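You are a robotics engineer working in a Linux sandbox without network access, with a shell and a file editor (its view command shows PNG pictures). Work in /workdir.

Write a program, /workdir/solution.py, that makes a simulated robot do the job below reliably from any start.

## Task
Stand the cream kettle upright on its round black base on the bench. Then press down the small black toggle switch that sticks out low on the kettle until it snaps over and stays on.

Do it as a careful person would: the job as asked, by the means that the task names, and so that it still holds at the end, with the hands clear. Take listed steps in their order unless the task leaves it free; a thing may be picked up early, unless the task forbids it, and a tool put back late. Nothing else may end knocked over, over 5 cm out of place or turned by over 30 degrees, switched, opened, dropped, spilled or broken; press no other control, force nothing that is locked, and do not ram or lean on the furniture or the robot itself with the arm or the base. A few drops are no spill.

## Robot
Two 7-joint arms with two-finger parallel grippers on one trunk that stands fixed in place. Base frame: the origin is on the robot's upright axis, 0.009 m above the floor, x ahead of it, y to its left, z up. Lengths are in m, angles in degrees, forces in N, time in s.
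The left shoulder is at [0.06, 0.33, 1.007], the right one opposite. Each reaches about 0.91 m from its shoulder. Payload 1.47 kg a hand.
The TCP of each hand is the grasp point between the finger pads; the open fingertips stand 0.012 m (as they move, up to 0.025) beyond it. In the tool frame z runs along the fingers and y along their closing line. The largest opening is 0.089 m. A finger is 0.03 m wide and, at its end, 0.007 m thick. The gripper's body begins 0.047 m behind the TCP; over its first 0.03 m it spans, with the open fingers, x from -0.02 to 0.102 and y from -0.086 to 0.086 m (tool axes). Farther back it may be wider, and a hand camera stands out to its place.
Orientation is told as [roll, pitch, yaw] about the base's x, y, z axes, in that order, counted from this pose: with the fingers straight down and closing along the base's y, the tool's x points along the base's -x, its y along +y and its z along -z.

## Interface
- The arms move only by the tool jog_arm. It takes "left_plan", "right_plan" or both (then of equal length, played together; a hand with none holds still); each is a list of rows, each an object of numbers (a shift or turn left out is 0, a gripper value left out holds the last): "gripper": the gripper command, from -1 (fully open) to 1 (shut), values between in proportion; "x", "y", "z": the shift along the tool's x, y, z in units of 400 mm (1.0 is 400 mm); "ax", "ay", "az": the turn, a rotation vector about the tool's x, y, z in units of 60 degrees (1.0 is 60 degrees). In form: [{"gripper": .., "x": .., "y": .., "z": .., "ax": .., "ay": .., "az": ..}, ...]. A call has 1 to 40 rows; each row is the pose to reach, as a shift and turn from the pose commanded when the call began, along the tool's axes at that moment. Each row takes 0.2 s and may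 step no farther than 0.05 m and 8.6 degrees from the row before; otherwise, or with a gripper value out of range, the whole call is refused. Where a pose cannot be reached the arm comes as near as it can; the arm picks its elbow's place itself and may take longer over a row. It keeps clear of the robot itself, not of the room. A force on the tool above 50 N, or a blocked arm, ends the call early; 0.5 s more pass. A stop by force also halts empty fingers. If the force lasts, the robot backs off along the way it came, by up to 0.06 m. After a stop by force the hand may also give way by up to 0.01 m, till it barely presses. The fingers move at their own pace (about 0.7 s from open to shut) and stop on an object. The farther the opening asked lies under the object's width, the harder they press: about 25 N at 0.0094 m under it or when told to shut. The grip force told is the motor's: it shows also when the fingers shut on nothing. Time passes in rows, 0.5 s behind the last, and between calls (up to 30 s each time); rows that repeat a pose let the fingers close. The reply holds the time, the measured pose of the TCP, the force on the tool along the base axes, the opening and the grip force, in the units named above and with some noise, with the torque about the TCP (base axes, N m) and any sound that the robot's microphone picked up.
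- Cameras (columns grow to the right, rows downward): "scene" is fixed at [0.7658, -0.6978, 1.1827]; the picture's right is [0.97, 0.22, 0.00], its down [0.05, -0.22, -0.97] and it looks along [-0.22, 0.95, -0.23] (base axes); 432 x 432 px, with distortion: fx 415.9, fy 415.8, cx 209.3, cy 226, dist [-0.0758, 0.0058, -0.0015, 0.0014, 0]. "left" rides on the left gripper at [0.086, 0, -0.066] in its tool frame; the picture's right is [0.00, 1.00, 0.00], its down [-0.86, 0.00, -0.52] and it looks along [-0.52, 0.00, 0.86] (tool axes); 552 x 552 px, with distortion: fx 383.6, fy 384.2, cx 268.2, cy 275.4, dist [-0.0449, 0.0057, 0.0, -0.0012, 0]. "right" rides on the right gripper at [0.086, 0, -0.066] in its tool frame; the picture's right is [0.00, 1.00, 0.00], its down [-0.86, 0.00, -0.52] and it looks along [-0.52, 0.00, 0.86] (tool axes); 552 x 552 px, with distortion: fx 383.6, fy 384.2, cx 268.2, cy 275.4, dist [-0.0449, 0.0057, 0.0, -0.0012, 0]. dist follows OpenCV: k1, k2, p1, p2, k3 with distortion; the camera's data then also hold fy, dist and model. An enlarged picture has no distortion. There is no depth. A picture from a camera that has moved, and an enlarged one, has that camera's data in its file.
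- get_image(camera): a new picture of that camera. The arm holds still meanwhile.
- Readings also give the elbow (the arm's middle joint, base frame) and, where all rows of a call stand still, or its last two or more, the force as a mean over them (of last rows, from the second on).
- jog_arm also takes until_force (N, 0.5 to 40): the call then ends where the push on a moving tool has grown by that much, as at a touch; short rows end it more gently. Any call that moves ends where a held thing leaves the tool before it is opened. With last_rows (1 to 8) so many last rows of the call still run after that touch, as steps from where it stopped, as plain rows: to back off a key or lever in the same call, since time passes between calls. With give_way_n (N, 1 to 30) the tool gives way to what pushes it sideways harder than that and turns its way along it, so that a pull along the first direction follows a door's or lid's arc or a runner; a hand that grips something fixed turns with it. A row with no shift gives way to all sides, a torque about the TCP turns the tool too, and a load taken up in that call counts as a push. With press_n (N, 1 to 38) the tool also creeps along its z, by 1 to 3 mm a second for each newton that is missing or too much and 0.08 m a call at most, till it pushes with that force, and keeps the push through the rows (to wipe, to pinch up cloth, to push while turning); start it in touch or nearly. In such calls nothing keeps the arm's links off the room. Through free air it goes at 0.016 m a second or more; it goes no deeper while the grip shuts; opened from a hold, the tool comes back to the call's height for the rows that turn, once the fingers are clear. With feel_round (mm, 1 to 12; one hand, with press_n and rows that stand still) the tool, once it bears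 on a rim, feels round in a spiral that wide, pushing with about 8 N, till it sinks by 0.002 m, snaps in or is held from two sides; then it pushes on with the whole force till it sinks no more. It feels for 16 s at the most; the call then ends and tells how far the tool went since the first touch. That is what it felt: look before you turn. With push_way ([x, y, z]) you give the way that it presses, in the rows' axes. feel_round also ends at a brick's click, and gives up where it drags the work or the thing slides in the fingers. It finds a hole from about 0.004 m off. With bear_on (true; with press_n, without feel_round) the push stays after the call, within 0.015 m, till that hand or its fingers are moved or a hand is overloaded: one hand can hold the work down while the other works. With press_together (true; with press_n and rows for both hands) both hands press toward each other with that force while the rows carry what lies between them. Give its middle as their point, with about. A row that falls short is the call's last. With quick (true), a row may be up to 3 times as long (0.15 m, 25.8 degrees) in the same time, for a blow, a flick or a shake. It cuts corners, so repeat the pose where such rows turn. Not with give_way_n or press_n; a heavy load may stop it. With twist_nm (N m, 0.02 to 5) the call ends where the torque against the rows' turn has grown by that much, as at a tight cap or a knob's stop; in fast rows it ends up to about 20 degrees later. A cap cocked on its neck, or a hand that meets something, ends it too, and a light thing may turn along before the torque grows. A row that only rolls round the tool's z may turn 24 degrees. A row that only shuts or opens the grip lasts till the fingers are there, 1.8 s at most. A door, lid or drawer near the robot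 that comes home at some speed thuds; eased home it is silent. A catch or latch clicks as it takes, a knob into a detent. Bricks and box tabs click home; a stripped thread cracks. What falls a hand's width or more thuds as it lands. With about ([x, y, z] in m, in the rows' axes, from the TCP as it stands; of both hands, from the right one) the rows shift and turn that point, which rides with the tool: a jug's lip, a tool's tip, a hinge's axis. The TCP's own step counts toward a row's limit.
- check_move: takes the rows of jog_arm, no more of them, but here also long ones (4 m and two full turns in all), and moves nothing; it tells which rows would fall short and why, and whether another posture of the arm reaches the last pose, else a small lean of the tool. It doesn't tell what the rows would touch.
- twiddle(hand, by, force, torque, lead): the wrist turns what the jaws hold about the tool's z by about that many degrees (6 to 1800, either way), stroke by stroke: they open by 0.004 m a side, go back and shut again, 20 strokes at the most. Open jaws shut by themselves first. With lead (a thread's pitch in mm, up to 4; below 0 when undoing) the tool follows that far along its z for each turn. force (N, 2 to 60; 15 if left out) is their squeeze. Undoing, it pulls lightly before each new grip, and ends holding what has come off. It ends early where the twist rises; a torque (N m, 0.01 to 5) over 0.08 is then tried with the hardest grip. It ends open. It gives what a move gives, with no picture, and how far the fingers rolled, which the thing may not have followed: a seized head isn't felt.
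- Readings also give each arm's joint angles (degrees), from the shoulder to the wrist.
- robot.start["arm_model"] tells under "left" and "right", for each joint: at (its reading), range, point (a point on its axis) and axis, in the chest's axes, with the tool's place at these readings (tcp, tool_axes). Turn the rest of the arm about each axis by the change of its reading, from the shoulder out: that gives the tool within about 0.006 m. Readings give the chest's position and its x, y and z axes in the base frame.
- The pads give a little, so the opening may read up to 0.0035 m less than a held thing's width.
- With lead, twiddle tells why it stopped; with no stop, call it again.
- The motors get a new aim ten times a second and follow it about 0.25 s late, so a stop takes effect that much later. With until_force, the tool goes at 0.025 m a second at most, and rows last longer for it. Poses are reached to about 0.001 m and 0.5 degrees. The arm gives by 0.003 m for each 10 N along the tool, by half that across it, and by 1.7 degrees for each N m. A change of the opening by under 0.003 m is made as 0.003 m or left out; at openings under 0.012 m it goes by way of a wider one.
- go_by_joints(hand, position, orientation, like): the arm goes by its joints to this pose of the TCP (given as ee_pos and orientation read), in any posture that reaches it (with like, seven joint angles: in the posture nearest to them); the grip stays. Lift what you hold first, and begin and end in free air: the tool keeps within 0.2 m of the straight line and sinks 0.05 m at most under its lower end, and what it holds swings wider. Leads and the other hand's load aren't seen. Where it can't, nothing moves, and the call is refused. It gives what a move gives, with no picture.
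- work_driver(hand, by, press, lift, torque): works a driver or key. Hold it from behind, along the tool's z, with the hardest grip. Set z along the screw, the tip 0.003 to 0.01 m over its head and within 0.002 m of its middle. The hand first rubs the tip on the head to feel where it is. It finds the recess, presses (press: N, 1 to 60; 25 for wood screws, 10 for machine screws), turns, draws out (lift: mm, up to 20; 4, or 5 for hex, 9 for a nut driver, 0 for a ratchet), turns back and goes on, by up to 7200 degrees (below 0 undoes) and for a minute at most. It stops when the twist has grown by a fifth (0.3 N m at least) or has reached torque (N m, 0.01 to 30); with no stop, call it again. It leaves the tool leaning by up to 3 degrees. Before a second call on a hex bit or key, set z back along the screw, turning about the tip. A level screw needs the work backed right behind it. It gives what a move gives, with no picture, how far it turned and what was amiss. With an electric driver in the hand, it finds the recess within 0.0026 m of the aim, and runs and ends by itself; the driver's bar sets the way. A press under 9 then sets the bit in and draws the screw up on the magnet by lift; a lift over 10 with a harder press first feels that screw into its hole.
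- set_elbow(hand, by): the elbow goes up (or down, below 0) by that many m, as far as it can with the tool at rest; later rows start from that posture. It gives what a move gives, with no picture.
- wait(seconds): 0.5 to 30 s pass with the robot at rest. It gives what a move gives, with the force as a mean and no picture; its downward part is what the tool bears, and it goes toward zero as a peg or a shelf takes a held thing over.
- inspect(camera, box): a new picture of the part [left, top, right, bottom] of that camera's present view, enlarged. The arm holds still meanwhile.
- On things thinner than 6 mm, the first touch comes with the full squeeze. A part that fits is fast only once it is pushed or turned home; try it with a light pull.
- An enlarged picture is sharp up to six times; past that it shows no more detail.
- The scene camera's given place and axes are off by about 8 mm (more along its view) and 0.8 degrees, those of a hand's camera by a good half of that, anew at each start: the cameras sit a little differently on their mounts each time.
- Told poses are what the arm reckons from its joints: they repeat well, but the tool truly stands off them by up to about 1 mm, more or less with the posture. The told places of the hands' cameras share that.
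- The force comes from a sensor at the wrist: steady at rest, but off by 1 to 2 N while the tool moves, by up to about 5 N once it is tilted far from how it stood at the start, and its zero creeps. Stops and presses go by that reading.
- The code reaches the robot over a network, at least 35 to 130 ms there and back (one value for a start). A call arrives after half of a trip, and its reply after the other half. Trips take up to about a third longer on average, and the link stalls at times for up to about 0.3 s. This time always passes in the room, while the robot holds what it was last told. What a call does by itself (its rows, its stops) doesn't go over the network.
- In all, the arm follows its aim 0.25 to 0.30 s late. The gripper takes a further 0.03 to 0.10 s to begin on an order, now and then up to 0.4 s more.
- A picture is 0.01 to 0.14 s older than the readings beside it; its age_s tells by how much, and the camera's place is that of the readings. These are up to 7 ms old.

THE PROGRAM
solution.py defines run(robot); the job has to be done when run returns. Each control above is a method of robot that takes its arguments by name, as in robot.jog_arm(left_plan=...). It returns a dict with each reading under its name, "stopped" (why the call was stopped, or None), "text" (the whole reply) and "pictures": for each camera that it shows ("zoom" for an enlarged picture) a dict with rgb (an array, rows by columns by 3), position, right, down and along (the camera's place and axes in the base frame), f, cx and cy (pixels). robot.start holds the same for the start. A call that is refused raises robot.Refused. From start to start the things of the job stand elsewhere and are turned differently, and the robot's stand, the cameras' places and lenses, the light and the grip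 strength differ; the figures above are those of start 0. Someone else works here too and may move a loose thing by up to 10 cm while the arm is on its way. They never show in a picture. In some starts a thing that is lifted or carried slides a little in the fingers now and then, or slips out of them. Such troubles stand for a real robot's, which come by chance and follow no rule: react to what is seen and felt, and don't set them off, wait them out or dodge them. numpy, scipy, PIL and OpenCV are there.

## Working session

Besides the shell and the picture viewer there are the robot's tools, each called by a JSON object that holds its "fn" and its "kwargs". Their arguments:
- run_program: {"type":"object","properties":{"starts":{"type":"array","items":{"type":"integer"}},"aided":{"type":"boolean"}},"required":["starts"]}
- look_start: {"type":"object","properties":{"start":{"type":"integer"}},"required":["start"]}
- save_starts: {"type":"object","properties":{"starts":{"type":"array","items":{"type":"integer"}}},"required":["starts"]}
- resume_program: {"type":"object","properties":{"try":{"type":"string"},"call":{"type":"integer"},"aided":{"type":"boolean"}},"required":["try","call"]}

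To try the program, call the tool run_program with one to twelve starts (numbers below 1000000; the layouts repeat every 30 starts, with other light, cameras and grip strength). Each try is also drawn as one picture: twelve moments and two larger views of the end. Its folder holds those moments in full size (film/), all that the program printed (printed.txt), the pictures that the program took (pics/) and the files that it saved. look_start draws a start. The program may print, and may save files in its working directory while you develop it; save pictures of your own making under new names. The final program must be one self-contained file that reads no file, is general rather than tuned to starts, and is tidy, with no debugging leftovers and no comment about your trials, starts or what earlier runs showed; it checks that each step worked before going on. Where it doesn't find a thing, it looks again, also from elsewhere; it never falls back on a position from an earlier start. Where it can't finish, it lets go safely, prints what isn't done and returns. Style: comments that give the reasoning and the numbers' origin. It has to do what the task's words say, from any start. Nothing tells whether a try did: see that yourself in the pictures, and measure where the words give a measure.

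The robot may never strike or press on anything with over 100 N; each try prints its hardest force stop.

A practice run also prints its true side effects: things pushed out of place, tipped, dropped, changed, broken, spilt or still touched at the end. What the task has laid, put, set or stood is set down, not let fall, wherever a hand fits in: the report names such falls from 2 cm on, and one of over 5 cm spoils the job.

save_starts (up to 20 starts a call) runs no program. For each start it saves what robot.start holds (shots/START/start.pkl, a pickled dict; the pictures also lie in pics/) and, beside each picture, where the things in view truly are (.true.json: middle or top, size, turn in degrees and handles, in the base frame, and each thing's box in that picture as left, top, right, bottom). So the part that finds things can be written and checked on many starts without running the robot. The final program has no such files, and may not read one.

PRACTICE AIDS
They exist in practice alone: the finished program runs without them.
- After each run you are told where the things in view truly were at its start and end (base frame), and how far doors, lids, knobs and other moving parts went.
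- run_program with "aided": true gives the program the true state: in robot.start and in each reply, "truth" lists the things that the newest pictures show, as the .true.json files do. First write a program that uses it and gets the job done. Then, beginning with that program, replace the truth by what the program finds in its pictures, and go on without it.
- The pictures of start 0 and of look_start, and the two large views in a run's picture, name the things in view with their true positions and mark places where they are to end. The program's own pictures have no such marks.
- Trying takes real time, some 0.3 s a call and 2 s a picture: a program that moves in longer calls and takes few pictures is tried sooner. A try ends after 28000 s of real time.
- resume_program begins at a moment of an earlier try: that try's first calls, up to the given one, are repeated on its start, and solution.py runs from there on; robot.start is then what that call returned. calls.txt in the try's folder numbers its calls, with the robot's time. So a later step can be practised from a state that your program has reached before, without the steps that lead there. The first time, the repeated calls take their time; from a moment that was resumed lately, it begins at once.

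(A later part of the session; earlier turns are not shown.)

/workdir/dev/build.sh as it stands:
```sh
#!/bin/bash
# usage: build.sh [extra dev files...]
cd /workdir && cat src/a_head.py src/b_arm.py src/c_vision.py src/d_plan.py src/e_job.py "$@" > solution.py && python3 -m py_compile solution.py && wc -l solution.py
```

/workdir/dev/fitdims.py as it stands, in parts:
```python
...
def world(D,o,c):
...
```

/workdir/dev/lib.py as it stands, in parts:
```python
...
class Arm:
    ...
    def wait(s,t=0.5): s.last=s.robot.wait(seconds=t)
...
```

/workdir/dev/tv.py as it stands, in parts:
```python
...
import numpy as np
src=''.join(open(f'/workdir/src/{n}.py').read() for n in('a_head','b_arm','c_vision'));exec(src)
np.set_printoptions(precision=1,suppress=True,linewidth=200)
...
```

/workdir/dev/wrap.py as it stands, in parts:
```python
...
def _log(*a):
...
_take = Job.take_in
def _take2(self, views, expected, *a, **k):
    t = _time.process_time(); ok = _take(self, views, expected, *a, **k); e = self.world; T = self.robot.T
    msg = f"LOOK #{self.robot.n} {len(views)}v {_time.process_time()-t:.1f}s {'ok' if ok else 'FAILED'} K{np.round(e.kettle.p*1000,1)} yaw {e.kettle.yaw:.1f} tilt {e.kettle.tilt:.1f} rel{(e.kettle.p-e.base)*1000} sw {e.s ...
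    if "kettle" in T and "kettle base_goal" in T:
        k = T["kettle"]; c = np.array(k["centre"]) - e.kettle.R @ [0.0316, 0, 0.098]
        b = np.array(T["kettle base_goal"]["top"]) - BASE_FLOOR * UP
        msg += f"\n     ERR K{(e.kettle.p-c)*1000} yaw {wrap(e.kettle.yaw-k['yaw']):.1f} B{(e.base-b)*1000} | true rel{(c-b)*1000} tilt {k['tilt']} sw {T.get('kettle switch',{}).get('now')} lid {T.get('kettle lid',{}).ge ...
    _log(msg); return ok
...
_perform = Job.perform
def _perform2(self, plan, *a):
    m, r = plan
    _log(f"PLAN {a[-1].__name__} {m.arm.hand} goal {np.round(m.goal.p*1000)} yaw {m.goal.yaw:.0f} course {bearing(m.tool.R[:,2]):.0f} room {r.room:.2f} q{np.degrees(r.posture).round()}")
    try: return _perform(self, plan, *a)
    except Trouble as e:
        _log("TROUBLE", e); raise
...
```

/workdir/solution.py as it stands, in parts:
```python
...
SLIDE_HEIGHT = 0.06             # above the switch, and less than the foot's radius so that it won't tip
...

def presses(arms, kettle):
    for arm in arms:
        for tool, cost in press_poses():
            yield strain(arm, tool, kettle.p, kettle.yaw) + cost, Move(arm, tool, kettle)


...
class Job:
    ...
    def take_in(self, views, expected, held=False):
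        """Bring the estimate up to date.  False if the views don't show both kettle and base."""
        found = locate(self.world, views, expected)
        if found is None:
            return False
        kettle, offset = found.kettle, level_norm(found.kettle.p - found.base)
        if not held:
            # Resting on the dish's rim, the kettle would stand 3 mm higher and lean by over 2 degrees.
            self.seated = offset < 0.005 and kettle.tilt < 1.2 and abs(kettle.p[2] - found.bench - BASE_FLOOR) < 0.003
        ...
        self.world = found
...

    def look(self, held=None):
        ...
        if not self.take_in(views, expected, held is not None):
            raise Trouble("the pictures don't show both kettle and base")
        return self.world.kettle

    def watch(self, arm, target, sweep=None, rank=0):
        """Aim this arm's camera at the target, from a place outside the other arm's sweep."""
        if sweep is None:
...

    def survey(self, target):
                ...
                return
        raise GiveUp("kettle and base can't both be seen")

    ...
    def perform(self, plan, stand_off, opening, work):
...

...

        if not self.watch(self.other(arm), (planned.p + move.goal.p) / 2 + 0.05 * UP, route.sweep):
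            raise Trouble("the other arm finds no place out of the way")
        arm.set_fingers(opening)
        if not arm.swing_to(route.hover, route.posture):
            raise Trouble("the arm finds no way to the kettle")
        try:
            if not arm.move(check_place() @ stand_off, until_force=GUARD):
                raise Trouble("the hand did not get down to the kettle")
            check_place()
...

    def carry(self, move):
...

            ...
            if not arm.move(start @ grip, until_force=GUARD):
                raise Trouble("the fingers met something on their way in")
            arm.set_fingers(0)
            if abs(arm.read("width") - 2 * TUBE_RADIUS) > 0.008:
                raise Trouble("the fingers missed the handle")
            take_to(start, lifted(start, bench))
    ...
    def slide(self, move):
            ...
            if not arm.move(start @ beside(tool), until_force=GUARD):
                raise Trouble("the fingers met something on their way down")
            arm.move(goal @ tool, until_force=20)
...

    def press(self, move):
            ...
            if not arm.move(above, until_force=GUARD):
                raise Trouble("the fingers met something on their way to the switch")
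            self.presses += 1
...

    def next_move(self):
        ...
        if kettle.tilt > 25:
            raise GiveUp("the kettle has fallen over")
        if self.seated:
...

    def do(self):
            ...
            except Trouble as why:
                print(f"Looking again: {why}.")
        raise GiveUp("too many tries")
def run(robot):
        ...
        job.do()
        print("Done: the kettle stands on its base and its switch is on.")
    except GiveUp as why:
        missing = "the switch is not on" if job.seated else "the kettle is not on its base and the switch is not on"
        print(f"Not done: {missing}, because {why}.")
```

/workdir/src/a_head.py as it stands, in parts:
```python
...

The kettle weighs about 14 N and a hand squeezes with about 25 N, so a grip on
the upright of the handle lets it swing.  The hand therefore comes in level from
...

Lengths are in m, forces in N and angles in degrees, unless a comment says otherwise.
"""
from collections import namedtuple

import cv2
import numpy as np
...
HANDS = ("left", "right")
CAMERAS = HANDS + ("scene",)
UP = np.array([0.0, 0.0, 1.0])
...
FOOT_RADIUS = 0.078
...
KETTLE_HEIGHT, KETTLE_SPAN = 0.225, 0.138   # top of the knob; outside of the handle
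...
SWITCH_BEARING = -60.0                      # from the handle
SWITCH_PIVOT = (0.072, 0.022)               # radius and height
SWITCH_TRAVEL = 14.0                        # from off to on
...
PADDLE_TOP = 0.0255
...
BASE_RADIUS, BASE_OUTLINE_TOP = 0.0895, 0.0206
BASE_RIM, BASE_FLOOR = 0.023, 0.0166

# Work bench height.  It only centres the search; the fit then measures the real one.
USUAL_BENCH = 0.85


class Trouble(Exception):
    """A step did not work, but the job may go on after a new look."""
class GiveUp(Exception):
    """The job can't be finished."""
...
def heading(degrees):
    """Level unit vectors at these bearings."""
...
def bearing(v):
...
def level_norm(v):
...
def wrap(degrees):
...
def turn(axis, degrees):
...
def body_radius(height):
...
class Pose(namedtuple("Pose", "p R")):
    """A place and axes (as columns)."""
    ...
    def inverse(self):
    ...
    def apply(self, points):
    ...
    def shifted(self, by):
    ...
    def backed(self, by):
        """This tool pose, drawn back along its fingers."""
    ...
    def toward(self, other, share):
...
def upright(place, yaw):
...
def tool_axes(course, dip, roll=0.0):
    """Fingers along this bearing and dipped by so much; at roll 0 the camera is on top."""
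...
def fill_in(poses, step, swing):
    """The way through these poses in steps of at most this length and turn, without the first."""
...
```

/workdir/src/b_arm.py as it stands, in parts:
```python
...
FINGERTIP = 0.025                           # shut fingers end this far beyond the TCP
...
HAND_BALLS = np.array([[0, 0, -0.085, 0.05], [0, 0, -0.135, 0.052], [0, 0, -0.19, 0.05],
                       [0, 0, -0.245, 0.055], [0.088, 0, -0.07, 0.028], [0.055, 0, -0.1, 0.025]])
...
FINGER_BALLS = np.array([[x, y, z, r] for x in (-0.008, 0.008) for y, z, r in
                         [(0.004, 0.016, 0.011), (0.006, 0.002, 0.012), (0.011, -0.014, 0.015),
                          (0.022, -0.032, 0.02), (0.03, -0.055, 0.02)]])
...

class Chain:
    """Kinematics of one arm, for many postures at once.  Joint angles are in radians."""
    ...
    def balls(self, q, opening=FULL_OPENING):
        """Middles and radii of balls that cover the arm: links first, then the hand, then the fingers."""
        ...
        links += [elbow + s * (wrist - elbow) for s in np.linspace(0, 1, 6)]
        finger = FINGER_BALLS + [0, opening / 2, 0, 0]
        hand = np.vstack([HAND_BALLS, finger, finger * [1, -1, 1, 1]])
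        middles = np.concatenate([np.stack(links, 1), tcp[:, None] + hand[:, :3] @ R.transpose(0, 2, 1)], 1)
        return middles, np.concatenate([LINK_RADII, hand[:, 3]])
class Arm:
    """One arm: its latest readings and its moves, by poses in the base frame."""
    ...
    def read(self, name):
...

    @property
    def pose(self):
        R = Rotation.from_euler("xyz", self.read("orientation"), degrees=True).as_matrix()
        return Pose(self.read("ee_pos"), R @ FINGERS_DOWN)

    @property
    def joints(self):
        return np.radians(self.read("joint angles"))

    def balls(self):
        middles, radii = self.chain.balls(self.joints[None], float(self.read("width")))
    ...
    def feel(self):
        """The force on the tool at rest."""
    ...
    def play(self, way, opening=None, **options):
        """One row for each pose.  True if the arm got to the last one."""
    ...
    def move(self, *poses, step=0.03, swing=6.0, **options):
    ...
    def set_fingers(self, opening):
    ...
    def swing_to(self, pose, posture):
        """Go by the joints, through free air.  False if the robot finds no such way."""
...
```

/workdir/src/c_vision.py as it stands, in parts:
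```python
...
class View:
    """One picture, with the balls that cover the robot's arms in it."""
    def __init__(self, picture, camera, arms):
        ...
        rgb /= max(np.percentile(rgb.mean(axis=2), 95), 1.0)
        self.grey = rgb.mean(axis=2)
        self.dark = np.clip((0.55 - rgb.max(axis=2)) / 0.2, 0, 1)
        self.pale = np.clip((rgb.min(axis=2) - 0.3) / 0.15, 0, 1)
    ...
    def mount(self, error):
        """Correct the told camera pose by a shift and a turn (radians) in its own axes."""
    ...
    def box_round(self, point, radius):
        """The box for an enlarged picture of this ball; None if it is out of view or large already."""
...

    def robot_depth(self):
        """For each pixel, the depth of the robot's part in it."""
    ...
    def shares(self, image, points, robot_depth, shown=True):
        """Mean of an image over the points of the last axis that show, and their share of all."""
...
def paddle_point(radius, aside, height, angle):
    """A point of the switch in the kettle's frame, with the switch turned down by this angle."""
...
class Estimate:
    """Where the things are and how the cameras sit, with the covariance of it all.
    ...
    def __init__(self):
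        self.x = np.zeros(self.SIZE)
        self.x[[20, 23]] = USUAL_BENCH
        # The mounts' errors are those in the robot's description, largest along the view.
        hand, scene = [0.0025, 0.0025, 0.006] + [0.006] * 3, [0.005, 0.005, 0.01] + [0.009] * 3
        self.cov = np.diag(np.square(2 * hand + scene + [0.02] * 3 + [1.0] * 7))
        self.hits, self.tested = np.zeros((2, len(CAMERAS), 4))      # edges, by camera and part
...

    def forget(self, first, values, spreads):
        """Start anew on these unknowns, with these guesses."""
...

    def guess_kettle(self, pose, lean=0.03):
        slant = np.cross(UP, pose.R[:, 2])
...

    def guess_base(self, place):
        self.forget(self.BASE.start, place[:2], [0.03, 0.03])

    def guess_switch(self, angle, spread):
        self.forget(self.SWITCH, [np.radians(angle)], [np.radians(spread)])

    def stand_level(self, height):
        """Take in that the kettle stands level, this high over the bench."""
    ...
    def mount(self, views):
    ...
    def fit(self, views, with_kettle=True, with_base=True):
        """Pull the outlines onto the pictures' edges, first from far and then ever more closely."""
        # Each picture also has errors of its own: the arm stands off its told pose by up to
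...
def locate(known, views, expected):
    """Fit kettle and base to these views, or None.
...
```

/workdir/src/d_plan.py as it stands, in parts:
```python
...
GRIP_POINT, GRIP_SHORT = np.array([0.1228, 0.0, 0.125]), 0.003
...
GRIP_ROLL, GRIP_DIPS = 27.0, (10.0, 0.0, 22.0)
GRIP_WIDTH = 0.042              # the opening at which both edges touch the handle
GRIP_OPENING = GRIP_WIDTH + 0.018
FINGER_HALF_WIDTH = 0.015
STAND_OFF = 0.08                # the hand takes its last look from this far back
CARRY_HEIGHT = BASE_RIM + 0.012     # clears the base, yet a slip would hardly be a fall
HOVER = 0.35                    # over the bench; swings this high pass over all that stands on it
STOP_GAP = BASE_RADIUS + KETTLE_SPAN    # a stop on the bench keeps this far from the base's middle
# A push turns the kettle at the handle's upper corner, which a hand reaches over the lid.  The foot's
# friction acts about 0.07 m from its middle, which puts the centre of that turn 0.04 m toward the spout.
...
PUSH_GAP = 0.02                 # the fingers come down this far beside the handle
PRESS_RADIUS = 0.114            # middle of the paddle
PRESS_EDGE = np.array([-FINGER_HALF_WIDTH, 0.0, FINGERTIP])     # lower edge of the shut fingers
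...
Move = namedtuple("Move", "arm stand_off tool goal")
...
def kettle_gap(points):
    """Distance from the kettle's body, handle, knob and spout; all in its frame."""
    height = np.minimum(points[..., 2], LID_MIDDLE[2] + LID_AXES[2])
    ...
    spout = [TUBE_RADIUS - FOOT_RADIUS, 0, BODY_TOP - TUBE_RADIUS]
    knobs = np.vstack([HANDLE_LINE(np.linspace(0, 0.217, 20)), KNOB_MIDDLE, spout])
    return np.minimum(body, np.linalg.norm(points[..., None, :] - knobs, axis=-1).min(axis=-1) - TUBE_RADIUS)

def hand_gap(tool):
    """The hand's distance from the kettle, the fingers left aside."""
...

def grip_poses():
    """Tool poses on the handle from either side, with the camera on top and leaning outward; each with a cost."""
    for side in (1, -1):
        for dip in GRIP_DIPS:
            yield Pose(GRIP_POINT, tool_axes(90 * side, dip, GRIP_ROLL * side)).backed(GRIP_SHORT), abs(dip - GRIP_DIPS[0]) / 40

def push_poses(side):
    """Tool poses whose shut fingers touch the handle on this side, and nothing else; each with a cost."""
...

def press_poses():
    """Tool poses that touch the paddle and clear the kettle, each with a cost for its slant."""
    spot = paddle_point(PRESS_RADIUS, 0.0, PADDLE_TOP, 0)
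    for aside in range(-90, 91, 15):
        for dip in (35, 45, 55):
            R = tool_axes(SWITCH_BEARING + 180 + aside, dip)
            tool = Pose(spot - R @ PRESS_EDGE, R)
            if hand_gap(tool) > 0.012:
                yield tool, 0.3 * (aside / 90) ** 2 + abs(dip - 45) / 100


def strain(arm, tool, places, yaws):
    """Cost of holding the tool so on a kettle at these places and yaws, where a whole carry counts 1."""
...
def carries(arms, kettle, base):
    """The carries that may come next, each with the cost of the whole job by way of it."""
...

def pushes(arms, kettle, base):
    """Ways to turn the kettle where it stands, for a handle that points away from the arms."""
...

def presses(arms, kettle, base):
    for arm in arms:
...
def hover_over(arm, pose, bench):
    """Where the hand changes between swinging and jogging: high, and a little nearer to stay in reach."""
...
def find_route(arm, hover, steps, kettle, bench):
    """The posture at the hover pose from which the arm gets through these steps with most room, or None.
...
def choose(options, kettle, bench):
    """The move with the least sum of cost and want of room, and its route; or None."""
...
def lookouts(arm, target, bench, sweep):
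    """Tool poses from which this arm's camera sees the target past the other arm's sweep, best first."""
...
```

View /workdir/dev/m1.png

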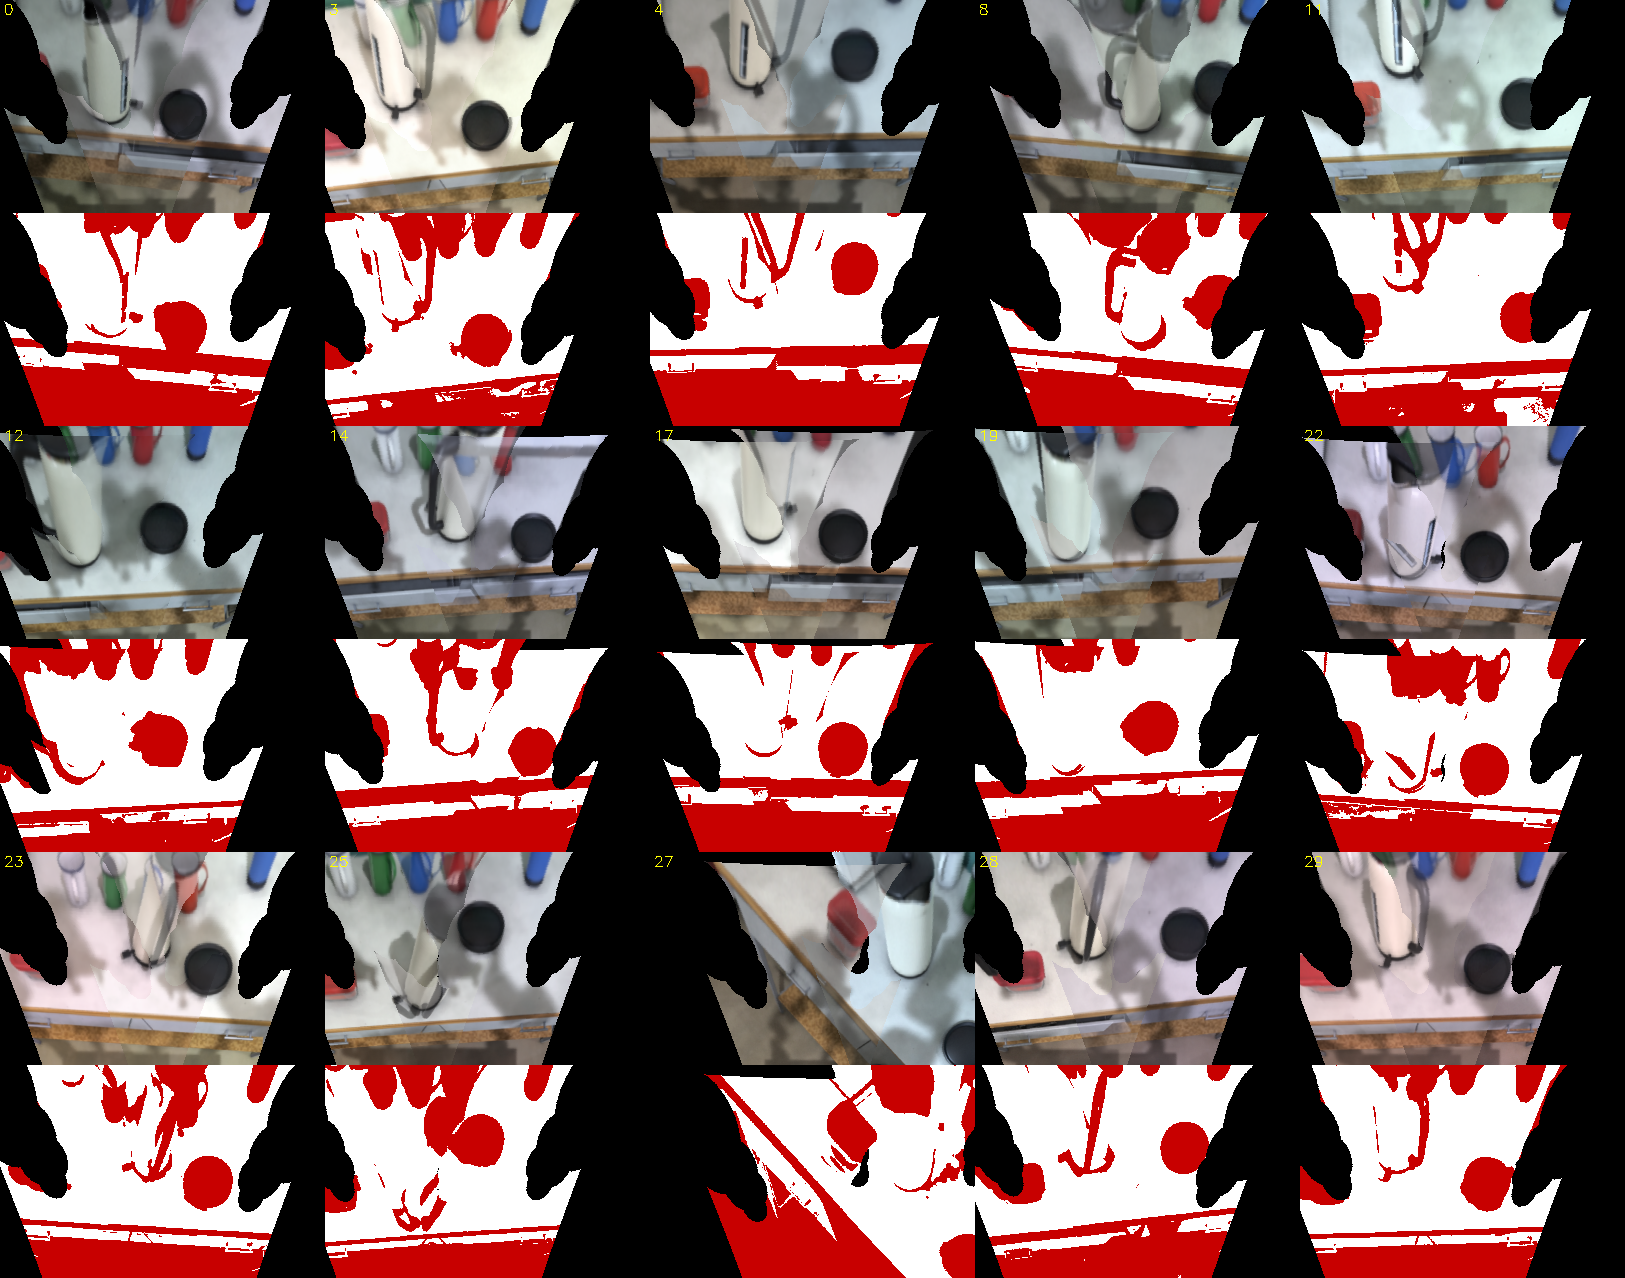

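```bash
cd /workdir && python3 - <<'EOF'
def load(n):
    global s,p
    p='/workdir/src/'+n; s=open(p).read()
def save(): open(p,'w').write(s)
def sub(a,b,new):
    global s
    i=s.index(a); j=s.index(b,i); s=s[:i]+new+s[j:]
def rep(a,b):
    global s
    assert s.count(a)==1,(a,s.count(a)); s=s.replace(a,b)

load('d_plan.py')
rep("CARRY_HEIGHT = BASE_RIM + 0.012     #","CARRY_HEIGHT = BASE_RIM + 0.014     #")
sub("# A push turns the kettle","PRESS_RADIUS",'''SLIDE_HEIGHT = 0.065            # above the switch, and less than the foot's radius so that it won't tip
SLIDE_GAP = 0.02                # the fingers come down this far beside the body
''')
rep('''"""Distance from the kettle's body, handle, knob and spout; all in its frame."""''','''"""Distance from the kettle's body, handle, knob, spout and switch; all in its frame."""''')
rep("KNOB_MIDDLE, spout])","KNOB_MIDDLE, spout,\n                       paddle_point(PRESS_RADIUS, 0.0, SWITCH_PIVOT[1], 0)])")
sub("def hand_gap","def grip_poses",'''def hand_gap(tool, balls=HAND_BALLS):
    """The distance from the kettle to these balls of the hand."""
    return np.min(kettle_gap(tool.apply(balls[:, :3])) - balls[:, 3])


''')
sub("def push_poses","def press_poses",'''def slide_poses(back):
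    """Tool poses whose shut fingers touch the body at this bearing, each with its stand-off pose and a cost."""
    spot = (body_radius(SLIDE_HEIGHT) + FINGER_HALF_WIDTH) * heading(back) + SLIDE_HEIGHT * UP
    for side in (1, -1):
        for aside in (90, 65, 40):
            # The dip lifts the hand over low things on the bench, and the roll turns its camera outward.
            tool = Pose(spot, tool_axes(back + 180 - side * aside, 30, side * 90)).backed(FINGERTIP / 2)
            beside = tool.shifted(SLIDE_GAP * heading(back))
            if hand_gap(tool) > 0.003 and hand_gap(beside, finger_balls(0)) > 0.008:
                yield tool, beside.backed(STAND_OFF), abs(aside - 65) / 100


''')
sub("def pushes","def presses",'''def clutter(views, kettle):
    """Points round the kettle that no camera shows as bare bench: other things, and all beyond the edge."""
    x, y = np.meshgrid(*2 * [np.arange(-0.3, 0.3, 0.006)])      # finer than the edge's brown strip
    cells = kettle.p + np.column_stack([x.ravel(), y.ravel(), np.zeros(x.size)])
    bare, hidden = False, True
    for view in views:
        rays = (view.pose.p - cells) / (view.pose.p[2] - kettle.p[2])
        behind = np.any([kettle_gap(kettle.inverse().apply(cells + height * rays)) < 0.02
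                         for height in np.arange(0, KETTLE_HEIGHT, 0.02)], axis=0)
        bare |= view.shares(view.bare(), cells[:, None], view.robot_depth(), ~behind[:, None])[0] > 0.5
        hidden &= behind
    return cells[~bare & ~hidden]


def slides(arms, kettle, base, in_the_way):
    """Ways to slide a kettle whose handle is out of reach nearer or sideways, over bare bench."""
    for course in bearing(kettle.p) + np.arange(90, 271, 15):
        poses = list(slide_poses(course + 180 - kettle.yaw))
        for length in np.arange(0.03, 0.16, 0.03):
            goal = kettle.shifted(length * heading(course))
            # A few points may be specks on the bench.  The handle's lower end is 0.03 m up.
            met = np.sum(kettle_gap(goal.inverse().apply(in_the_way + 0.03 * UP)) < 0.012)
            if met > 5 or level_norm(goal.p - base) < BASE_RADIUS + FOOT_RADIUS + 0.02:
                break
            # Where one slide is not enough, the best is the one that brings the handle nearest.
            nearest = min(level_norm(goal.apply(GRIP_POINT) - arm.chain.shoulder) for arm in arms)
            rest = min(min(cost for cost, _ in carries(arms, goal, base)), 20 * nearest)
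            for arm in arms:
                for tool, stand_off, cost in poses:
                    cost += strain(arm, tool, np.array([kettle.p, goal.p]), kettle.yaw).sum()
                    yield cost + rest + 3 * length, Move(arm, stand_off, tool, goal)


''')
rep("def presses(arms, kettle, base):","def presses(arms, kettle):")
rep('''def grip_poses():''','''@cache
def grip_poses():''')
sub("    for side in (1, -1):\n        for dip in GRIP_DIPS","def slide_poses",'''    return [(Pose(GRIP_POINT, tool_axes(90 * side, dip, GRIP_ROLL * side)).backed(GRIP_SHORT),
             abs(dip - GRIP_DIPS[0]) / 40) for side in (1, -1) for dip in GRIP_DIPS]


''')
sub("def press_poses","def strain",'''@cache
def press_poses():
    """Tool poses that touch the paddle and clear the kettle, each with a cost for its slant."""
    spot, poses = paddle_point(PRESS_RADIUS, 0.0, PADDLE_TOP, 0), []
    for aside in range(-90, 91, 15):
        for dip in (35, 45, 55):
            R = tool_axes(SWITCH_BEARING + 180 + aside, dip)
            poses.append((Pose(spot - R @ PRESS_EDGE, R), 0.3 * (aside / 90) ** 2 + abs(dip - 45) / 100))
    return [(tool, cost) for tool, cost in poses if hand_gap(tool) > 0.012]


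''')
save()

load('a_head.py')
rep("from collections import namedtuple\n","from collections import namedtuple\nfrom functools import cache\n")
sub("The kettle weighs","Lengths are in m",'''The kettle weighs about 14 N and a hand squeezes with about 25 N, so a plain
pinch on the handle lets it swing.  The hand therefore comes in from the side,
puts one finger through the handle and grips its upright askew: the fingers'
edges then bear far enough apart to hold the kettle level.

That grip needs the handle to lie across the arm, so a small planner picks the
hand, the side and the turn in which the kettle is set down, with a stop on the
bench or a slide over it where one carry can't do the job.  Kettle and base are
found by fitting their black outlines to the pictures of all three cameras; the
same fit works out how each camera really sits on its mount.

''')
save()

load('b_arm.py')
rep('''class Chain:''','''def finger_balls(opening):
    finger = FINGER_BALLS + [0, opening / 2, 0, 0]
    return np.vstack([finger, finger * [1, -1, 1, 1]])


class Chain:''')
sub("        finger = FINGER_BALLS + [0, opening / 2, 0, 0]\n        hand","        middles = np.concatenate([np.stack(links","        hand = np.vstack([HAND_BALLS, finger_balls(opening)])\n")
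save()

load('c_vision.py')
rep("        self.grey = rgb.mean(axis=2)\n","        self.rgb, self.grey = rgb, rgb.mean(axis=2)\n")
rep('''    def robot_depth(self):''','''    def bare(self):
        """Which pixels have the colour of the bench, which fills the brightest part of the picture."""
        rgb = cv2.GaussianBlur(self.rgb, (0, 0), 1.3)
        rgb /= np.median(rgb[self.grey >= np.percentile(self.grey, 80)], axis=0)
        # Shadows take away up to half of the light, but tint it by less than an eighth.
        return (rgb.mean(axis=2) > 0.45) & (np.ptp(rgb, axis=2) < 0.125 * rgb.mean(axis=2))

    def robot_depth(self):''')
rep("        self.x[[20, 23]] = USUAL_BENCH\n","        self.x[self.BASE] = self.x[self.KETTLE][:3] = WORK_PLACE\n")
rep("2 * hand + scene + [0.02] * 3 + [1.0] * 7","2 * hand + scene + [1.0, 1.0, 0.02] + [1.0] * 7")
sub("    @property\n    def switch","    def forget",'''    @property
    def switch(self):
        return np.degrees(self.x[self.SWITCH])

    def shows_switch(self, angle):
        """Whether the switch is clearly nearer to this end of its travel than to the other."""
        spread = np.degrees(np.sqrt(self.cov[self.SWITCH, self.SWITCH]))
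        return abs(self.switch - angle) + 3 * spread < SWITCH_TRAVEL / 2

''')
sub("    def guess_kettle","    def guess_base",'''    def guess_kettle(self, pose):
        """Start anew on the kettle and its switch."""
        slant = np.cross(UP, pose.R[:, 2])
        yaw = bearing(Rotation.from_rotvec(-slant).apply(pose.R[:, 0]))
        self.forget(self.KETTLE.start, [*pose.p, *slant[:2], *np.radians([yaw, SWITCH_TRAVEL / 2])],
                    [0.03, 0.03, 0.01, 0.03, 0.03, 0.3, np.radians(SWITCH_TRAVEL)])

''')
sub("    def guess_switch","    def stand_level","")
save()

load('a_head.py')
rep('''# Work bench height.  It only centres the search; the fit then measures the real one.
USUAL_BENCH = 0.85
''','''# Ahead of the robot at the usual height of a work bench.  It only centres the first search.
WORK_PLACE = np.array([0.75, 0.0, 0.85])
''')
save()
EOF
cat > src/e_job.py <<'EOF'
# ---------------------------------------------------------------- the job

GUARD = 6.0             # a push that tells of a touch: the force reading is off by up to 2 N while moving
HANGING, RESTING = 9.0, 3.0         # of the kettle's 14 N the hand bears more, or less, than this
WHOLE_KETTLE = 0.17     # radius of a ball round its middle that holds all of it
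PRESS_FORCES = (12.0, 17.0, 22.0, 25.0)     # the kettle would tip at about 28 N on the paddle
ROUNDS = 16             # a plain job takes two moves, an awkward one with mishaps about eight


class Job:
    def __init__(self, robot):
        self.robot = robot
        readings = dict(robot.start)
        self.arms = [Arm(robot, hand, readings) for hand in HANDS]
        self.world, self.expected = Estimate(), None    # expected: the kettle's pose by the last look or move
        self.views = []
        self.seated = self.switched_on = False
        self.presses = 0
        self.setbacks = []                              # the moves that did not work

    def other(self, arm):
        return self.arms[1 - self.arms.index(arm)]

    # ------------------------------------------------------------ looking

    def pictures(self):
        """A picture from each camera, then enlarged ones of the place where the kettle should be."""
        views = [View(self.robot.get_image(camera=camera)["pictures"][camera], camera, self.arms)
                 for camera in CAMERAS]
        for camera, view in zip(CAMERAS, views):
            box = self.expected and view.box_round(self.expected.p + 0.1 * UP, WHOLE_KETTLE)
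            if box:
                views.append(View(self.robot.inspect(camera=camera, box=box)["pictures"]["zoom"], camera, self.arms))
        return views

    def take_in(self, views, held=False):
        """Bring the estimate up to date.  False if the views don't show both kettle and base."""
        found = locate(self.world, views, self.expected)
        if found is None:
            return False
        kettle, offset = found.kettle, level_norm(found.kettle.p - found.base)
        # Resting on the dish's rim, the kettle would stand 3 mm higher and lean by over 2 degrees.
        self.seated = (not held and offset < 0.005 and kettle.tilt < 1.2
                       and abs(kettle.p[2] - found.bench - BASE_FLOOR) < 0.003)
        if self.seated or (not held and offset > BASE_RADIUS + FOOT_RADIUS and kettle.tilt < 3):
            found.stand_level(BASE_FLOOR if self.seated else 0.0)
        if not self.seated or found.shows_switch(0.0):
            self.switched_on = False
        self.world, self.expected, self.views = found, found.kettle, views
        return True

    def look(self, held=False):
        if not self.take_in(self.pictures(), held):
            raise Trouble("the pictures don't show both kettle and base")
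        return self.world.kettle

    def watch(self, arm, target, sweep=None, rank=0):
        """Aim this arm's camera at the target, from a place outside the other arm's sweep."""
        if sweep is None:
            middles, radii = self.other(arm).balls()
            sweep = middles[None], radii
        kettle, bench = self.expected or self.world.kettle, self.world.bench
        for pose in lookouts(arm, target, bench, sweep)[rank:rank + 6]:
            route = find_route(arm, pose, [], kettle, bench)
            if route and arm.swing_to(pose, route.posture):
                return True
        return False

    def survey(self):
        """Look with both hands where the things should be, then from elsewhere, then all along the bench."""
        target = ((self.expected or self.world.kettle).p + self.world.base) / 2
        places = [target, target] + [turn(UP, angle) @ WORK_PLACE for angle in (0, -35, 35, -70, 70)]
        for number, place in enumerate(places):
            for arm in self.arms:
                self.watch(arm, place + 0.05 * UP, rank=8 * (number % 2))
            if self.take_in(self.pictures()):
                return
            if number == 1:                 # what was known may have been wrong
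                self.world, self.expected = Estimate(), None
        raise GiveUp("kettle and base can't both be seen")

    # ------------------------------------------------------------ the moves

    def perform(self, move, route, opening, work):
        """Go down to the stand-off pose, check that nothing has been moved, work, and go up again."""
        arm, planned = move.arm, self.world

        def check_places():
            kettle = self.look()
            shift = max(level_norm(kettle.p - planned.kettle.p), level_norm(self.world.base - planned.base))
            if shift > 0.015 or abs(wrap(kettle.yaw - planned.kettle.yaw)) > 6:
                raise Trouble("the kettle or its base has been moved")
            return kettle

        if not self.watch(self.other(arm), (planned.kettle.p + move.goal.p) / 2 + 0.05 * UP, route.sweep):
            raise Trouble("the other arm finds no place out of the way")
        arm.set_fingers(opening)
        if not arm.swing_to(route.hover, route.posture):
            raise Trouble("the arm finds no way to the kettle")
        kettle = check_places()
        try:
            if not arm.move(kettle @ move.stand_off, until_force=GUARD):
                raise Trouble("the hand did not get down to the kettle")
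            work(move, check_places())
        finally:
            self.withdraw(arm)

    def withdraw(self, arm):
        """Up to where the arm may swing, but never with a finger caught in the handle."""
        for _ in range(3):
            arm.move(hover_over(arm, arm.aim, self.world.bench), until_force=GUARD)
            if arm.pose.p[2] > self.world.bench + HOVER - 0.05:
                return
            arm.move(arm.aim.backed(0.04), until_force=GUARD)
        raise GiveUp("the hand does not come free")

    def carry(self, move, kettle):
        """Grip the handle and take the kettle to the goal.  Whatever happens, it is set down before the hand opens."""
        arm, _, grip, goal = move
        empty = arm.feel()[2]

        def load():
            return empty - arm.feel()[2]

        def take(kettle, *goals, **options):
            """Take the kettle from this pose through the goals, and see where it then is."""
            hold = kettle.inverse() @ arm.aim
            way = [pose @ hold for pose in fill_in([kettle, *goals], 0.01, 3)]
            if not arm.reaches(way):
                raise Trouble("the arm can't take the kettle there")
            arrived = arm.play(way, **options)
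            self.expected = arm.aim @ hold.inverse()
            if not arrived:
                raise Trouble("the carry was stopped")
            if load() < HANGING:
                raise Trouble("the kettle no longer hangs in the hand")
            kettle = self.look(held=True)
            if kettle.tilt > 12:
                raise Trouble("the kettle has slipped")
            return kettle

        try:
            if not arm.move(kettle @ grip, until_force=GUARD):
                raise Trouble("the fingers met something on their way in")
            kettle = self.look()
            if np.linalg.norm((kettle @ grip).p - arm.pose.p) > 0.006:      # they have 0.009 m a side
                raise Trouble("the handle is not between the fingers")
            arm.set_fingers(0)
            if abs(arm.read("width") - GRIP_WIDTH) > 0.007:
                raise Trouble("the fingers missed the handle")
            kettle = take(kettle, self.lifted(kettle))
            if goal.p[2] > self.world.bench + BASE_FLOOR / 2:
                self.bring_over_base(kettle, goal.yaw, take)
            else:
                take(kettle, self.lifted(kettle), self.lifted(goal), until_force=GUARD)
        finally:
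            self.set_down(arm, load)

    def lifted(self, kettle):
        return upright([*kettle.p[:2], self.world.bench + CARRY_HEIGHT], kettle.yaw)

    def bring_over_base(self, kettle, yaw, take):
        """In legs, each from a new look: up to the base, over its middle, and down to just above its rim."""
        for _ in range(7):
            offset, rise = level_norm(kettle.p - self.world.base), kettle.p[2] - self.world.bench
            if offset < 0.0015 and kettle.tilt < 1.0 and rise < BASE_RIM + 0.008:
                return
            above = upright(self.world.base + (BASE_RIM + 0.005) * UP, yaw)
            if offset < 0.01:
                kettle = take(kettle, above, until_force=GUARD)
            else:
                share = 1 - STOP_GAP / offset if offset > STOP_GAP + 0.06 else 1.0
                level = self.lifted(kettle)
                kettle = take(kettle, level, level.toward(self.lifted(above), share), until_force=GUARD)
        # The dish's sloping rim takes up what is left, and the next look tells whether it did.

    def set_down(self, arm, load):
        """Lower the hand till it bears nothing, open it, and draw it out of the handle."""
        for _ in range(15):
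            bears = load()
            if bears < RESTING:
                break
            if bears > HANGING:
                arm.move(arm.aim.shifted(-0.05 * UP), step=0.002, until_force=bears - RESTING)
            else:
                arm.move(arm.aim.shifted(-0.0015 * UP))
        arm.set_fingers(GRIP_OPENING)
        # A kettle that has slid in the grip leaves less room under its top bar.
        lower = arm.aim.shifted(-0.005 * UP)
        arm.move(lower, lower.backed(STAND_OFF), until_force=GUARD)
        on_base = level_norm(self.expected.p - self.world.base) < 0.01
        self.expected = upright([*self.expected.p[:2], self.world.bench + BASE_FLOOR * on_base], self.expected.yaw)

    def slide(self, move, kettle):
        arm, stand_off, tool, goal = move
        beside = stand_off.backed(-STAND_OFF)
        try:
            if not arm.move(kettle @ beside, until_force=GUARD):
                raise Trouble("the fingers met something on their way down")
            arrived = arm.move(goal @ tool, until_force=15)     # more than any friction of its weight
            self.expected = arm.pose @ tool.inverse()
            arm.move(self.expected @ beside)
            if not arrived:
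                raise Trouble("the kettle does not slide")
        finally:
            arm.move(arm.aim.backed(STAND_OFF), until_force=GUARD)

    def press(self, move, kettle):
        """Push the paddle down, harder at each try, and see whether it stays down."""
        if self.presses == len(PRESS_FORCES):
            raise GiveUp("the switch does not stay down")
        arm, force, touch = move.arm, PRESS_FORCES[self.presses], kettle @ move.tool
        above = touch.shifted(0.008 * UP)
        try:
            if not arm.move(above, until_force=GUARD):
                raise Trouble("the fingers met something on their way to the switch")
            self.presses += 1
            # The paddle goes down by 0.011 m, and the arm gives by about 0.0006 m for each newton.
            arm.move(touch.shifted(-(0.011 + 0.0006 * force) * UP), step=0.001, until_force=force)
            arm.move(above, step=0.01)
        finally:
            arm.move(arm.aim.backed(STAND_OFF), step=0.01)
        self.look()
        self.switched_on = self.seated and self.world.shows_switch(SWITCH_TRAVEL)
        if not self.switched_on:
            raise Trouble("the switch is not down")

    def next_move(self):
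        """Press if the kettle is seated; else, or if no arm reaches the switch, carry; else slide."""
        kettle, base = self.world.kettle, self.world.base
        if kettle.tilt > 25:
            raise GiveUp("the kettle has fallen over")
        kinds = [(self.carry, GRIP_OPENING, lambda: carries(self.arms, kettle, base))]
        if self.seated:
            kinds.insert(0, (self.press, 0.0, lambda: presses(self.arms, kettle)))
        elif kettle.tilt < 1:
            kinds.append((self.slide, 0.0, lambda: slides(self.arms, kettle, base, clutter(self.views[:2], kettle))))
        for work, opening, options in kinds:
            plan = choose(((cost + self.doubt(move), move) for cost, move in options()), kettle, self.world.bench)
            if plan:
                try:
                    return self.perform(*plan, opening, work)
                except Trouble as why:
                    self.setbacks.append(plan[0])
                    return print(f"Looking again: {why}.")
        raise GiveUp("no arm reaches " + ("it" if self.seated else "the kettle's handle"))

    def doubt(self, move):
        """Extra cost of a move like one that did not work, so that others get their turn."""
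        return 0.3 * sum(old.arm is move.arm and np.allclose(old.tool.R, move.tool.R) for old in self.setbacks)

    def do(self):
        self.take_in([View(self.robot.start["pictures"][camera], camera, self.arms) for camera in CAMERAS])
        for _ in range(ROUNDS):
            self.survey()
            if self.seated and self.switched_on:
                return
            self.next_move()
        raise GiveUp("too many moves did not work")


def run(robot):
    job = Job(robot)
    try:
        job.do()
        print("Done: the kettle stands on its base and its switch is on.")
    except (GiveUp, robot.Refused) as why:
        missing = "the switch is not on" if job.seated else "the kettle is not on its base and the switch is not on"
        print(f"Not done: {missing}, because {why}.")
EOF
cat dev/tv.py; grep -rn "check_move" runs/*/printed.txt | head -3
```

```text
import sys,glob,json,pickle,time,types
import numpy as np
src=''.join(open(f'/workdir/src/{n}.py').read() for n in('a_head','b_arm','c_vision'));exec(src)
np.set_printoptions(precision=1,suppress=True,linewidth=200)
def true(s):
    T={}
    for f in glob.glob(f'shots/{s}/pics/*.true.json'):
        for t in json.load(open(f))['things']: T[t['name']+('_goal' if 'top' in t else '')]=t
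    k=T['kettle'];c=np.array(k['centre'])-0.0316*heading(k['yaw']);c[2]=k['foot_top_z'][0];b=np.array(T['kettle base_goal']['top']);b[2]=c[2]
    return c,k['yaw'],b
def setup(s):
    st=pickle.load(open(f'shots/{s}/start.pkl','rb'));rb=types.SimpleNamespace(start=st);rd=dict(st);arms=[Arm(rb,h,rd) for h in HANDS]
    return st,arms
if __name__=='__main__':
  for s in (map(int,sys.argv[1:]) if len(sys.argv)>1 else range(30)):
    st,arms=setup(s);views=[View(st['pictures'][c],c,arms) for c in CAMERAS];c,yaw,b=true(s)
    t=time.time();k=Estimate();k.guess_switch(0,0.5);e=locate(k,views,None);t=time.time()-t
    if e is None:
        e=k.copy();e.guess_kettle(upright(c,yaw));e.guess_base(b);e.fit(views);print('FAILED',end=' ')
    print(s,'%.1fs'%t,'K',(e.kettle.p-c)*1000,'yaw %.1f tilt %.1f'%(wrap(e.kettle.yaw-yaw),e.kettle.tilt),'B',(e.base-b)*1000,e.hits.sum(0).astype(int),e.tested.sum(0).astype(int))
```

```bash
cd /workdir && wc -l src/*.py && grep -n "def " src/e_job.py | head -30 && grep -n "def reaches\|def finger_balls" src/b_arm.py; grep -n "def clutter\|def slides\|def slide_poses\|def pushes" src/d_plan.py; grep -n "def bare\|def shows_switch\|guess_switch" src/*.py
sed -i 's/k.guess_switch(0,0.5);//; s/e.hits.sum(0).astype(int),e.tested.sum(0).astype(int))/"sw %.1f %s"%(e.switch,e.shows_switch(0)),"%.2f %.2f %.2f"%(e.support(ROUND),e.support(TELLTALE,PADDLE),e.support(BASE)))/' dev/tv.py
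OMP_NUM_THREADS=1 timeout 500 python3 dev/tv.py
```

```text
  156 src/a_head.py
  155 src/b_arm.py
  456 src/c_vision.py
  234 src/d_plan.py
  269 src/e_job.py
 1270 total
11:    def __init__(self, robot):
21:    def other(self, arm):
26:    def pictures(self):
36:    def take_in(self, views, held=False):
52:    def look(self, held=False):
57:    def watch(self, arm, target, sweep=None, rank=0):
69:    def survey(self):
84:    def perform(self, move, route, opening, work):
88:        def check_places():
108:    def withdraw(self, arm):
117:    def carry(self, move, kettle):
122:        def load():
125:        def take(kettle, *goals, **options):
159:    def lifted(self, kettle):
162:    def bring_over_base(self, kettle, yaw, take):
177:    def set_down(self, arm, load):
194:    def slide(self, move, kettle):
208:    def press(self, move, kettle):
228:    def next_move(self):
248:    def doubt(self, move):
252:    def do(self):
262:def run(robot):
19:def finger_balls(opening):
51:def slide_poses(back):
110:def clutter(views, kettle):
124:def slides(arms, kettle, base, in_the_way):
src/c_vision.py:53:    def bare(self):
src/c_vision.py:247:    def shows_switch(self, angle):
0 0.6s K [-4.   2.8  4.1] yaw 0.1 tilt 0.1 B [-3.2  3.2  3.8] sw 1.3 True 0.87 0.91 0.95
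1 0.5s K [3.5 5.3 4.1] yaw 0.6 tilt 0.4 B [2.5 6.4 3.6] sw 0.4 True 0.91 0.90 0.93
2 0.5s K [1.8 1.2 3.7] yaw -0.2 tilt 0.4 B [0.9 0.8 4.7] sw 1.1 True 0.85 0.89 0.96
3 0.6s K [-2.7  0.7  4.4] yaw 0.2 tilt 0.0 B [-0.9  2.6  4.2] sw -0.2 True 0.91 0.96 0.94
4 0.6s K [-3.6 -4.4  4. ] yaw 0.2 tilt 0.1 B [-5.3 -2.2  4.3] sw 0.6 True 0.85 0.92 0.91
5 0.6s K [-1.4  1.9 -0.3] yaw -0.3 tilt 0.4 B [-2.6  3.5 -0.6] sw 0.9 True 0.85 0.86 0.95
6 0.6s K [ 2.4  2.2 -1.6] yaw 0.7 tilt 1.1 B [ 1.6  2.9 -1.8] sw 1.1 True 0.86 0.86 0.96
7 0.6s K [-3.6  2.6 -1.1] yaw -0.1 tilt 0.4 B [-2.2  3.7 -3.1] sw 0.0 True 0.78 0.91 0.93
8 0.5s K [-5.7 -0.7  2.8] yaw -0.7 tilt 0.2 B [-6.2  0.3  3.2] sw -0.4 True 0.92 0.89 0.93
9 0.6s K [-2.6 -3.9  9.3] yaw 0.5 tilt 0.3 B [-2.1 -2.4  7.8] sw 0.1 True 0.85 0.95 0.95
10 0.6s K [-3.9 -3.8  7.1] yaw 0.0 tilt 0.2 B [-3.3 -3.4  6.5] sw 0.1 True 0.89 0.92 0.94
11 0.6s K [-1.1 -1.9  5.2] yaw -0.0 tilt 0.5 B [ 1.3 -1.   7.3] sw 0.3 True 0.91 0.95 0.89
12 0.6s K [-5.1  4.   3. ] yaw 0.5 tilt 0.5 B [-5.6  4.5  2.1] sw 1.8 True 0.91 0.90 0.97
13 0.6s K [ 5.1 -1.7  7. ] yaw -0.1 tilt 0.3 B [ 3.2 -1.2  6.7] sw -0.1 True 0.86 0.94 0.93
14 0.5s K [ 3.2  4.  -2.2] yaw 0.6 tilt 0.3 B [ 4.5  4.2 -3.3] sw 0.9 True 0.88 0.84 0.95
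15 1.3s K [ 0.4 -0.6  5. ] yaw 0.3 tilt 0.2 B [ 1.7 -0.   4.7] sw 0.3 True 0.91 0.90 0.93
16 0.6s K [-1.8  3.4 -1. ] yaw -0.6 tilt 0.3 B [-2.9  3.5 -0.4] sw 1.4 True 0.91 0.82 0.95
17 0.6s K [4.1 4.  5.8] yaw -0.4 tilt 0.2 B [1.6 3.8 6.4] sw 0.4 True 0.88 0.89 0.96
18 0.7s K [-1.5 -0.6  2.6] yaw -0.5 tilt 0.3 B [-2.2  0.6  3.1] sw 0.1 True 0.92 0.90 0.93
19 0.6s K [ 1.8 -1.1 -1.4] yaw 0.3 tilt 0.2 B [ 0.4 -2.  -0.6] sw 18.0 False 0.89 0.86 0.93
20 0.6s K [-1.7  0.8  3.8] yaw -0.5 tilt 0.4 B [-0.2  0.3  3.6] sw 0.7 True 0.88 0.94 0.96
21 0.6s K [-2.8 -0.1  3.2] yaw -0.2 tilt 0.2 B [-0.9  2.1  3.3] sw -0.1 True 0.85 0.93 0.92
22 0.5s K [-2.5 -1.2  4.5] yaw -0.3 tilt 0.2 B [-2.2  1.3  3.5] sw 2.2 True 0.93 0.87 0.95
23 0.6s K [-4.1 -1.   4. ] yaw 0.2 tilt 0.1 B [-3.4 -0.5  4.2] sw 0.2 True 0.85 0.92 0.94
24 0.6s K [-3.8 -0.1  7.4] yaw -0.5 tilt 0.1 B [-3.1  0.1  7.5] sw -0.0 True 0.88 0.94 0.90
25 0.6s K [-5.2  0.8  4.3] yaw 0.0 tilt 0.2 B [-6.6  0.6  4.6] sw -0.5 True 0.87 0.96 0.97
26 0.6s K [-5.1 -3.4  6.7] yaw -0.5 tilt 0.3 B [-3.2 -0.9  7.6] sw 0.4 True 0.77 0.89 0.93
27 0.5s K [-4.5  3.1 10. ] yaw 0.2 tilt 0.1 B [ 3.   5.9 13.8] sw -0.1 True 0.87 0.82 0.65
28 0.6s K [-5.5  1.8  1.4] yaw -0.7 tilt 0.3 B [-6.4  1.2  7.5] sw 0.4 True 0.84 0.92 0.82
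29 0.6s K [-3.1 -2.9  2.4] yaw -0.4 tilt 0.1 B [-3.8 -0.1  3. ] sw 0.3 True 0.89 0.95 0.96
```

```bash
cd /workdir && cat > dev/e7.py <<'EOF'

def experiment(self):
    self.take_in([View(self.robot.start["pictures"][camera], camera, self.arms) for camera in CAMERAS])
    self.survey()
    kettle, base, bench = self.world.kettle, self.world.base, self.world.bench
    plan = choose(carries(self.arms, kettle, base), kettle, bench)
    def work(move, k):
        arm = move.arm
        side = 1 if move.tool.R[1, 2] > 0 else -1
        for rows in ([{"z": -0.05}, {"z": -0.1}], [{"z": 0.1}, {"z": 0.2}, {"z": 0.9}]):
            r = self.robot.check_move(**{arm.hand + "_plan": rows}); _log("CHECK", {a: b for a, b in r.items() if a != "pictures"})
        for dip in (22, 0):
            _log("TRIAL", dip)
            g = Pose(GRIP_POINT, tool_axes(90 * side, dip, GRIP_ROLL * side)).backed(GRIP_SHORT); k = self.world.kettle
            arm.move((k @ g).backed(0.08))
            empty = arm.feel()[2]
            if not arm.move(k @ g, until_force=6): break
            arm.set_fingers(0)
            arm.move((k @ g).shifted(0.03 * UP), step=0.005)
            self.expected = k.shifted(0.03 * UP); self.look(True)
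            for d in (-0.1, 0.0):
                arm.move((k @ g).shifted(0.03 * UP + d * heading(bearing(k.p))), step=0.012)
            self.robot.wait(seconds=15)
            self.look(True)
            self.set_down(arm, lambda: empty - arm.feel()[2])
            arm.aim = arm.pose
            self.look()
    self.perform(*plan, GRIP_OPENING, work)
Job.do = experiment
EOF
python3 - <<'EOF'
p='/workdir/dev/wrap.py'; s=open(p).read()
s=s.replace("def _take2(self, views, expected, *a, **k):","def _take2(self, views, *a, **k):").replace("_take(self, views, expected, *a, **k)","_take(self, views, *a, **k)")
s=s.replace("def _perform2(self, plan, *a):\n    m, r = plan\n","def _perform2(self, m, r, *a):\n").replace("_perform(self, plan, *a)","_perform(self, m, r, *a)")
s=s.replace("course {bearing(m.tool.R[:,2]):.0f} room","course {bearing(m.tool.R[:,2]):.0f} dip {-np.degrees(np.arcsin(m.tool.R[2,2])):.0f} room")
open(p,'w').write(s)
EOF
dev/build.sh dev/wrap.py dev/e7.py
```

```text
1355 solution.py
```

{"fn": "run_program", "kwargs": {"starts": [0], "aided": true}}

```text
start 0: the program ran to its end; ended at 142 s after 92 calls; force stops 0; side effects: none; picture: runs/010_start0/film.png
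truly, at the start (base frame, m): kettle middle [0.76, 0.142, 0.939], turned -40.0 degrees; kettle base top [0.677, -0.137, 0.858], turned 1.0 degrees; kettle switch middle [0.716, 0.053, 0.863], turned to -0.0 degrees (shut 0.0, open 14.0); kettle lid middle [0.739, 0.161, 1.04], turned to -0.0 degrees (shut 0.0, open 82.0)
truly, at the end (base frame, m): kettle middle [0.757, 0.145, 0.939], turned -38.0 degrees; kettle base top [0.677, -0.137, 0.858], turned 1.0 degrees; kettle switch middle [0.715, 0.054, 0.863], turned to 0.0 degrees (shut 0.0, open 14.0); kettle lid middle [0.735, 0.163, 1.04], turned to -0.0 degrees (shut 0.0, open 82.0); kettle base middle [0.677, -0.137, 0.853], turned -179.0 degrees
truly, parts that move: kettle switch turns from 0 (shut) to 14 (open) degrees: -0 at the start, -0 to -0 on the way, 0 at the end; kettle lid turns from 0 (shut) to 82 (open) degrees: -0 at the start, -0 to -0 on the way, -0 at the end
Done: the kettle stands on its base and its switch is on.
```

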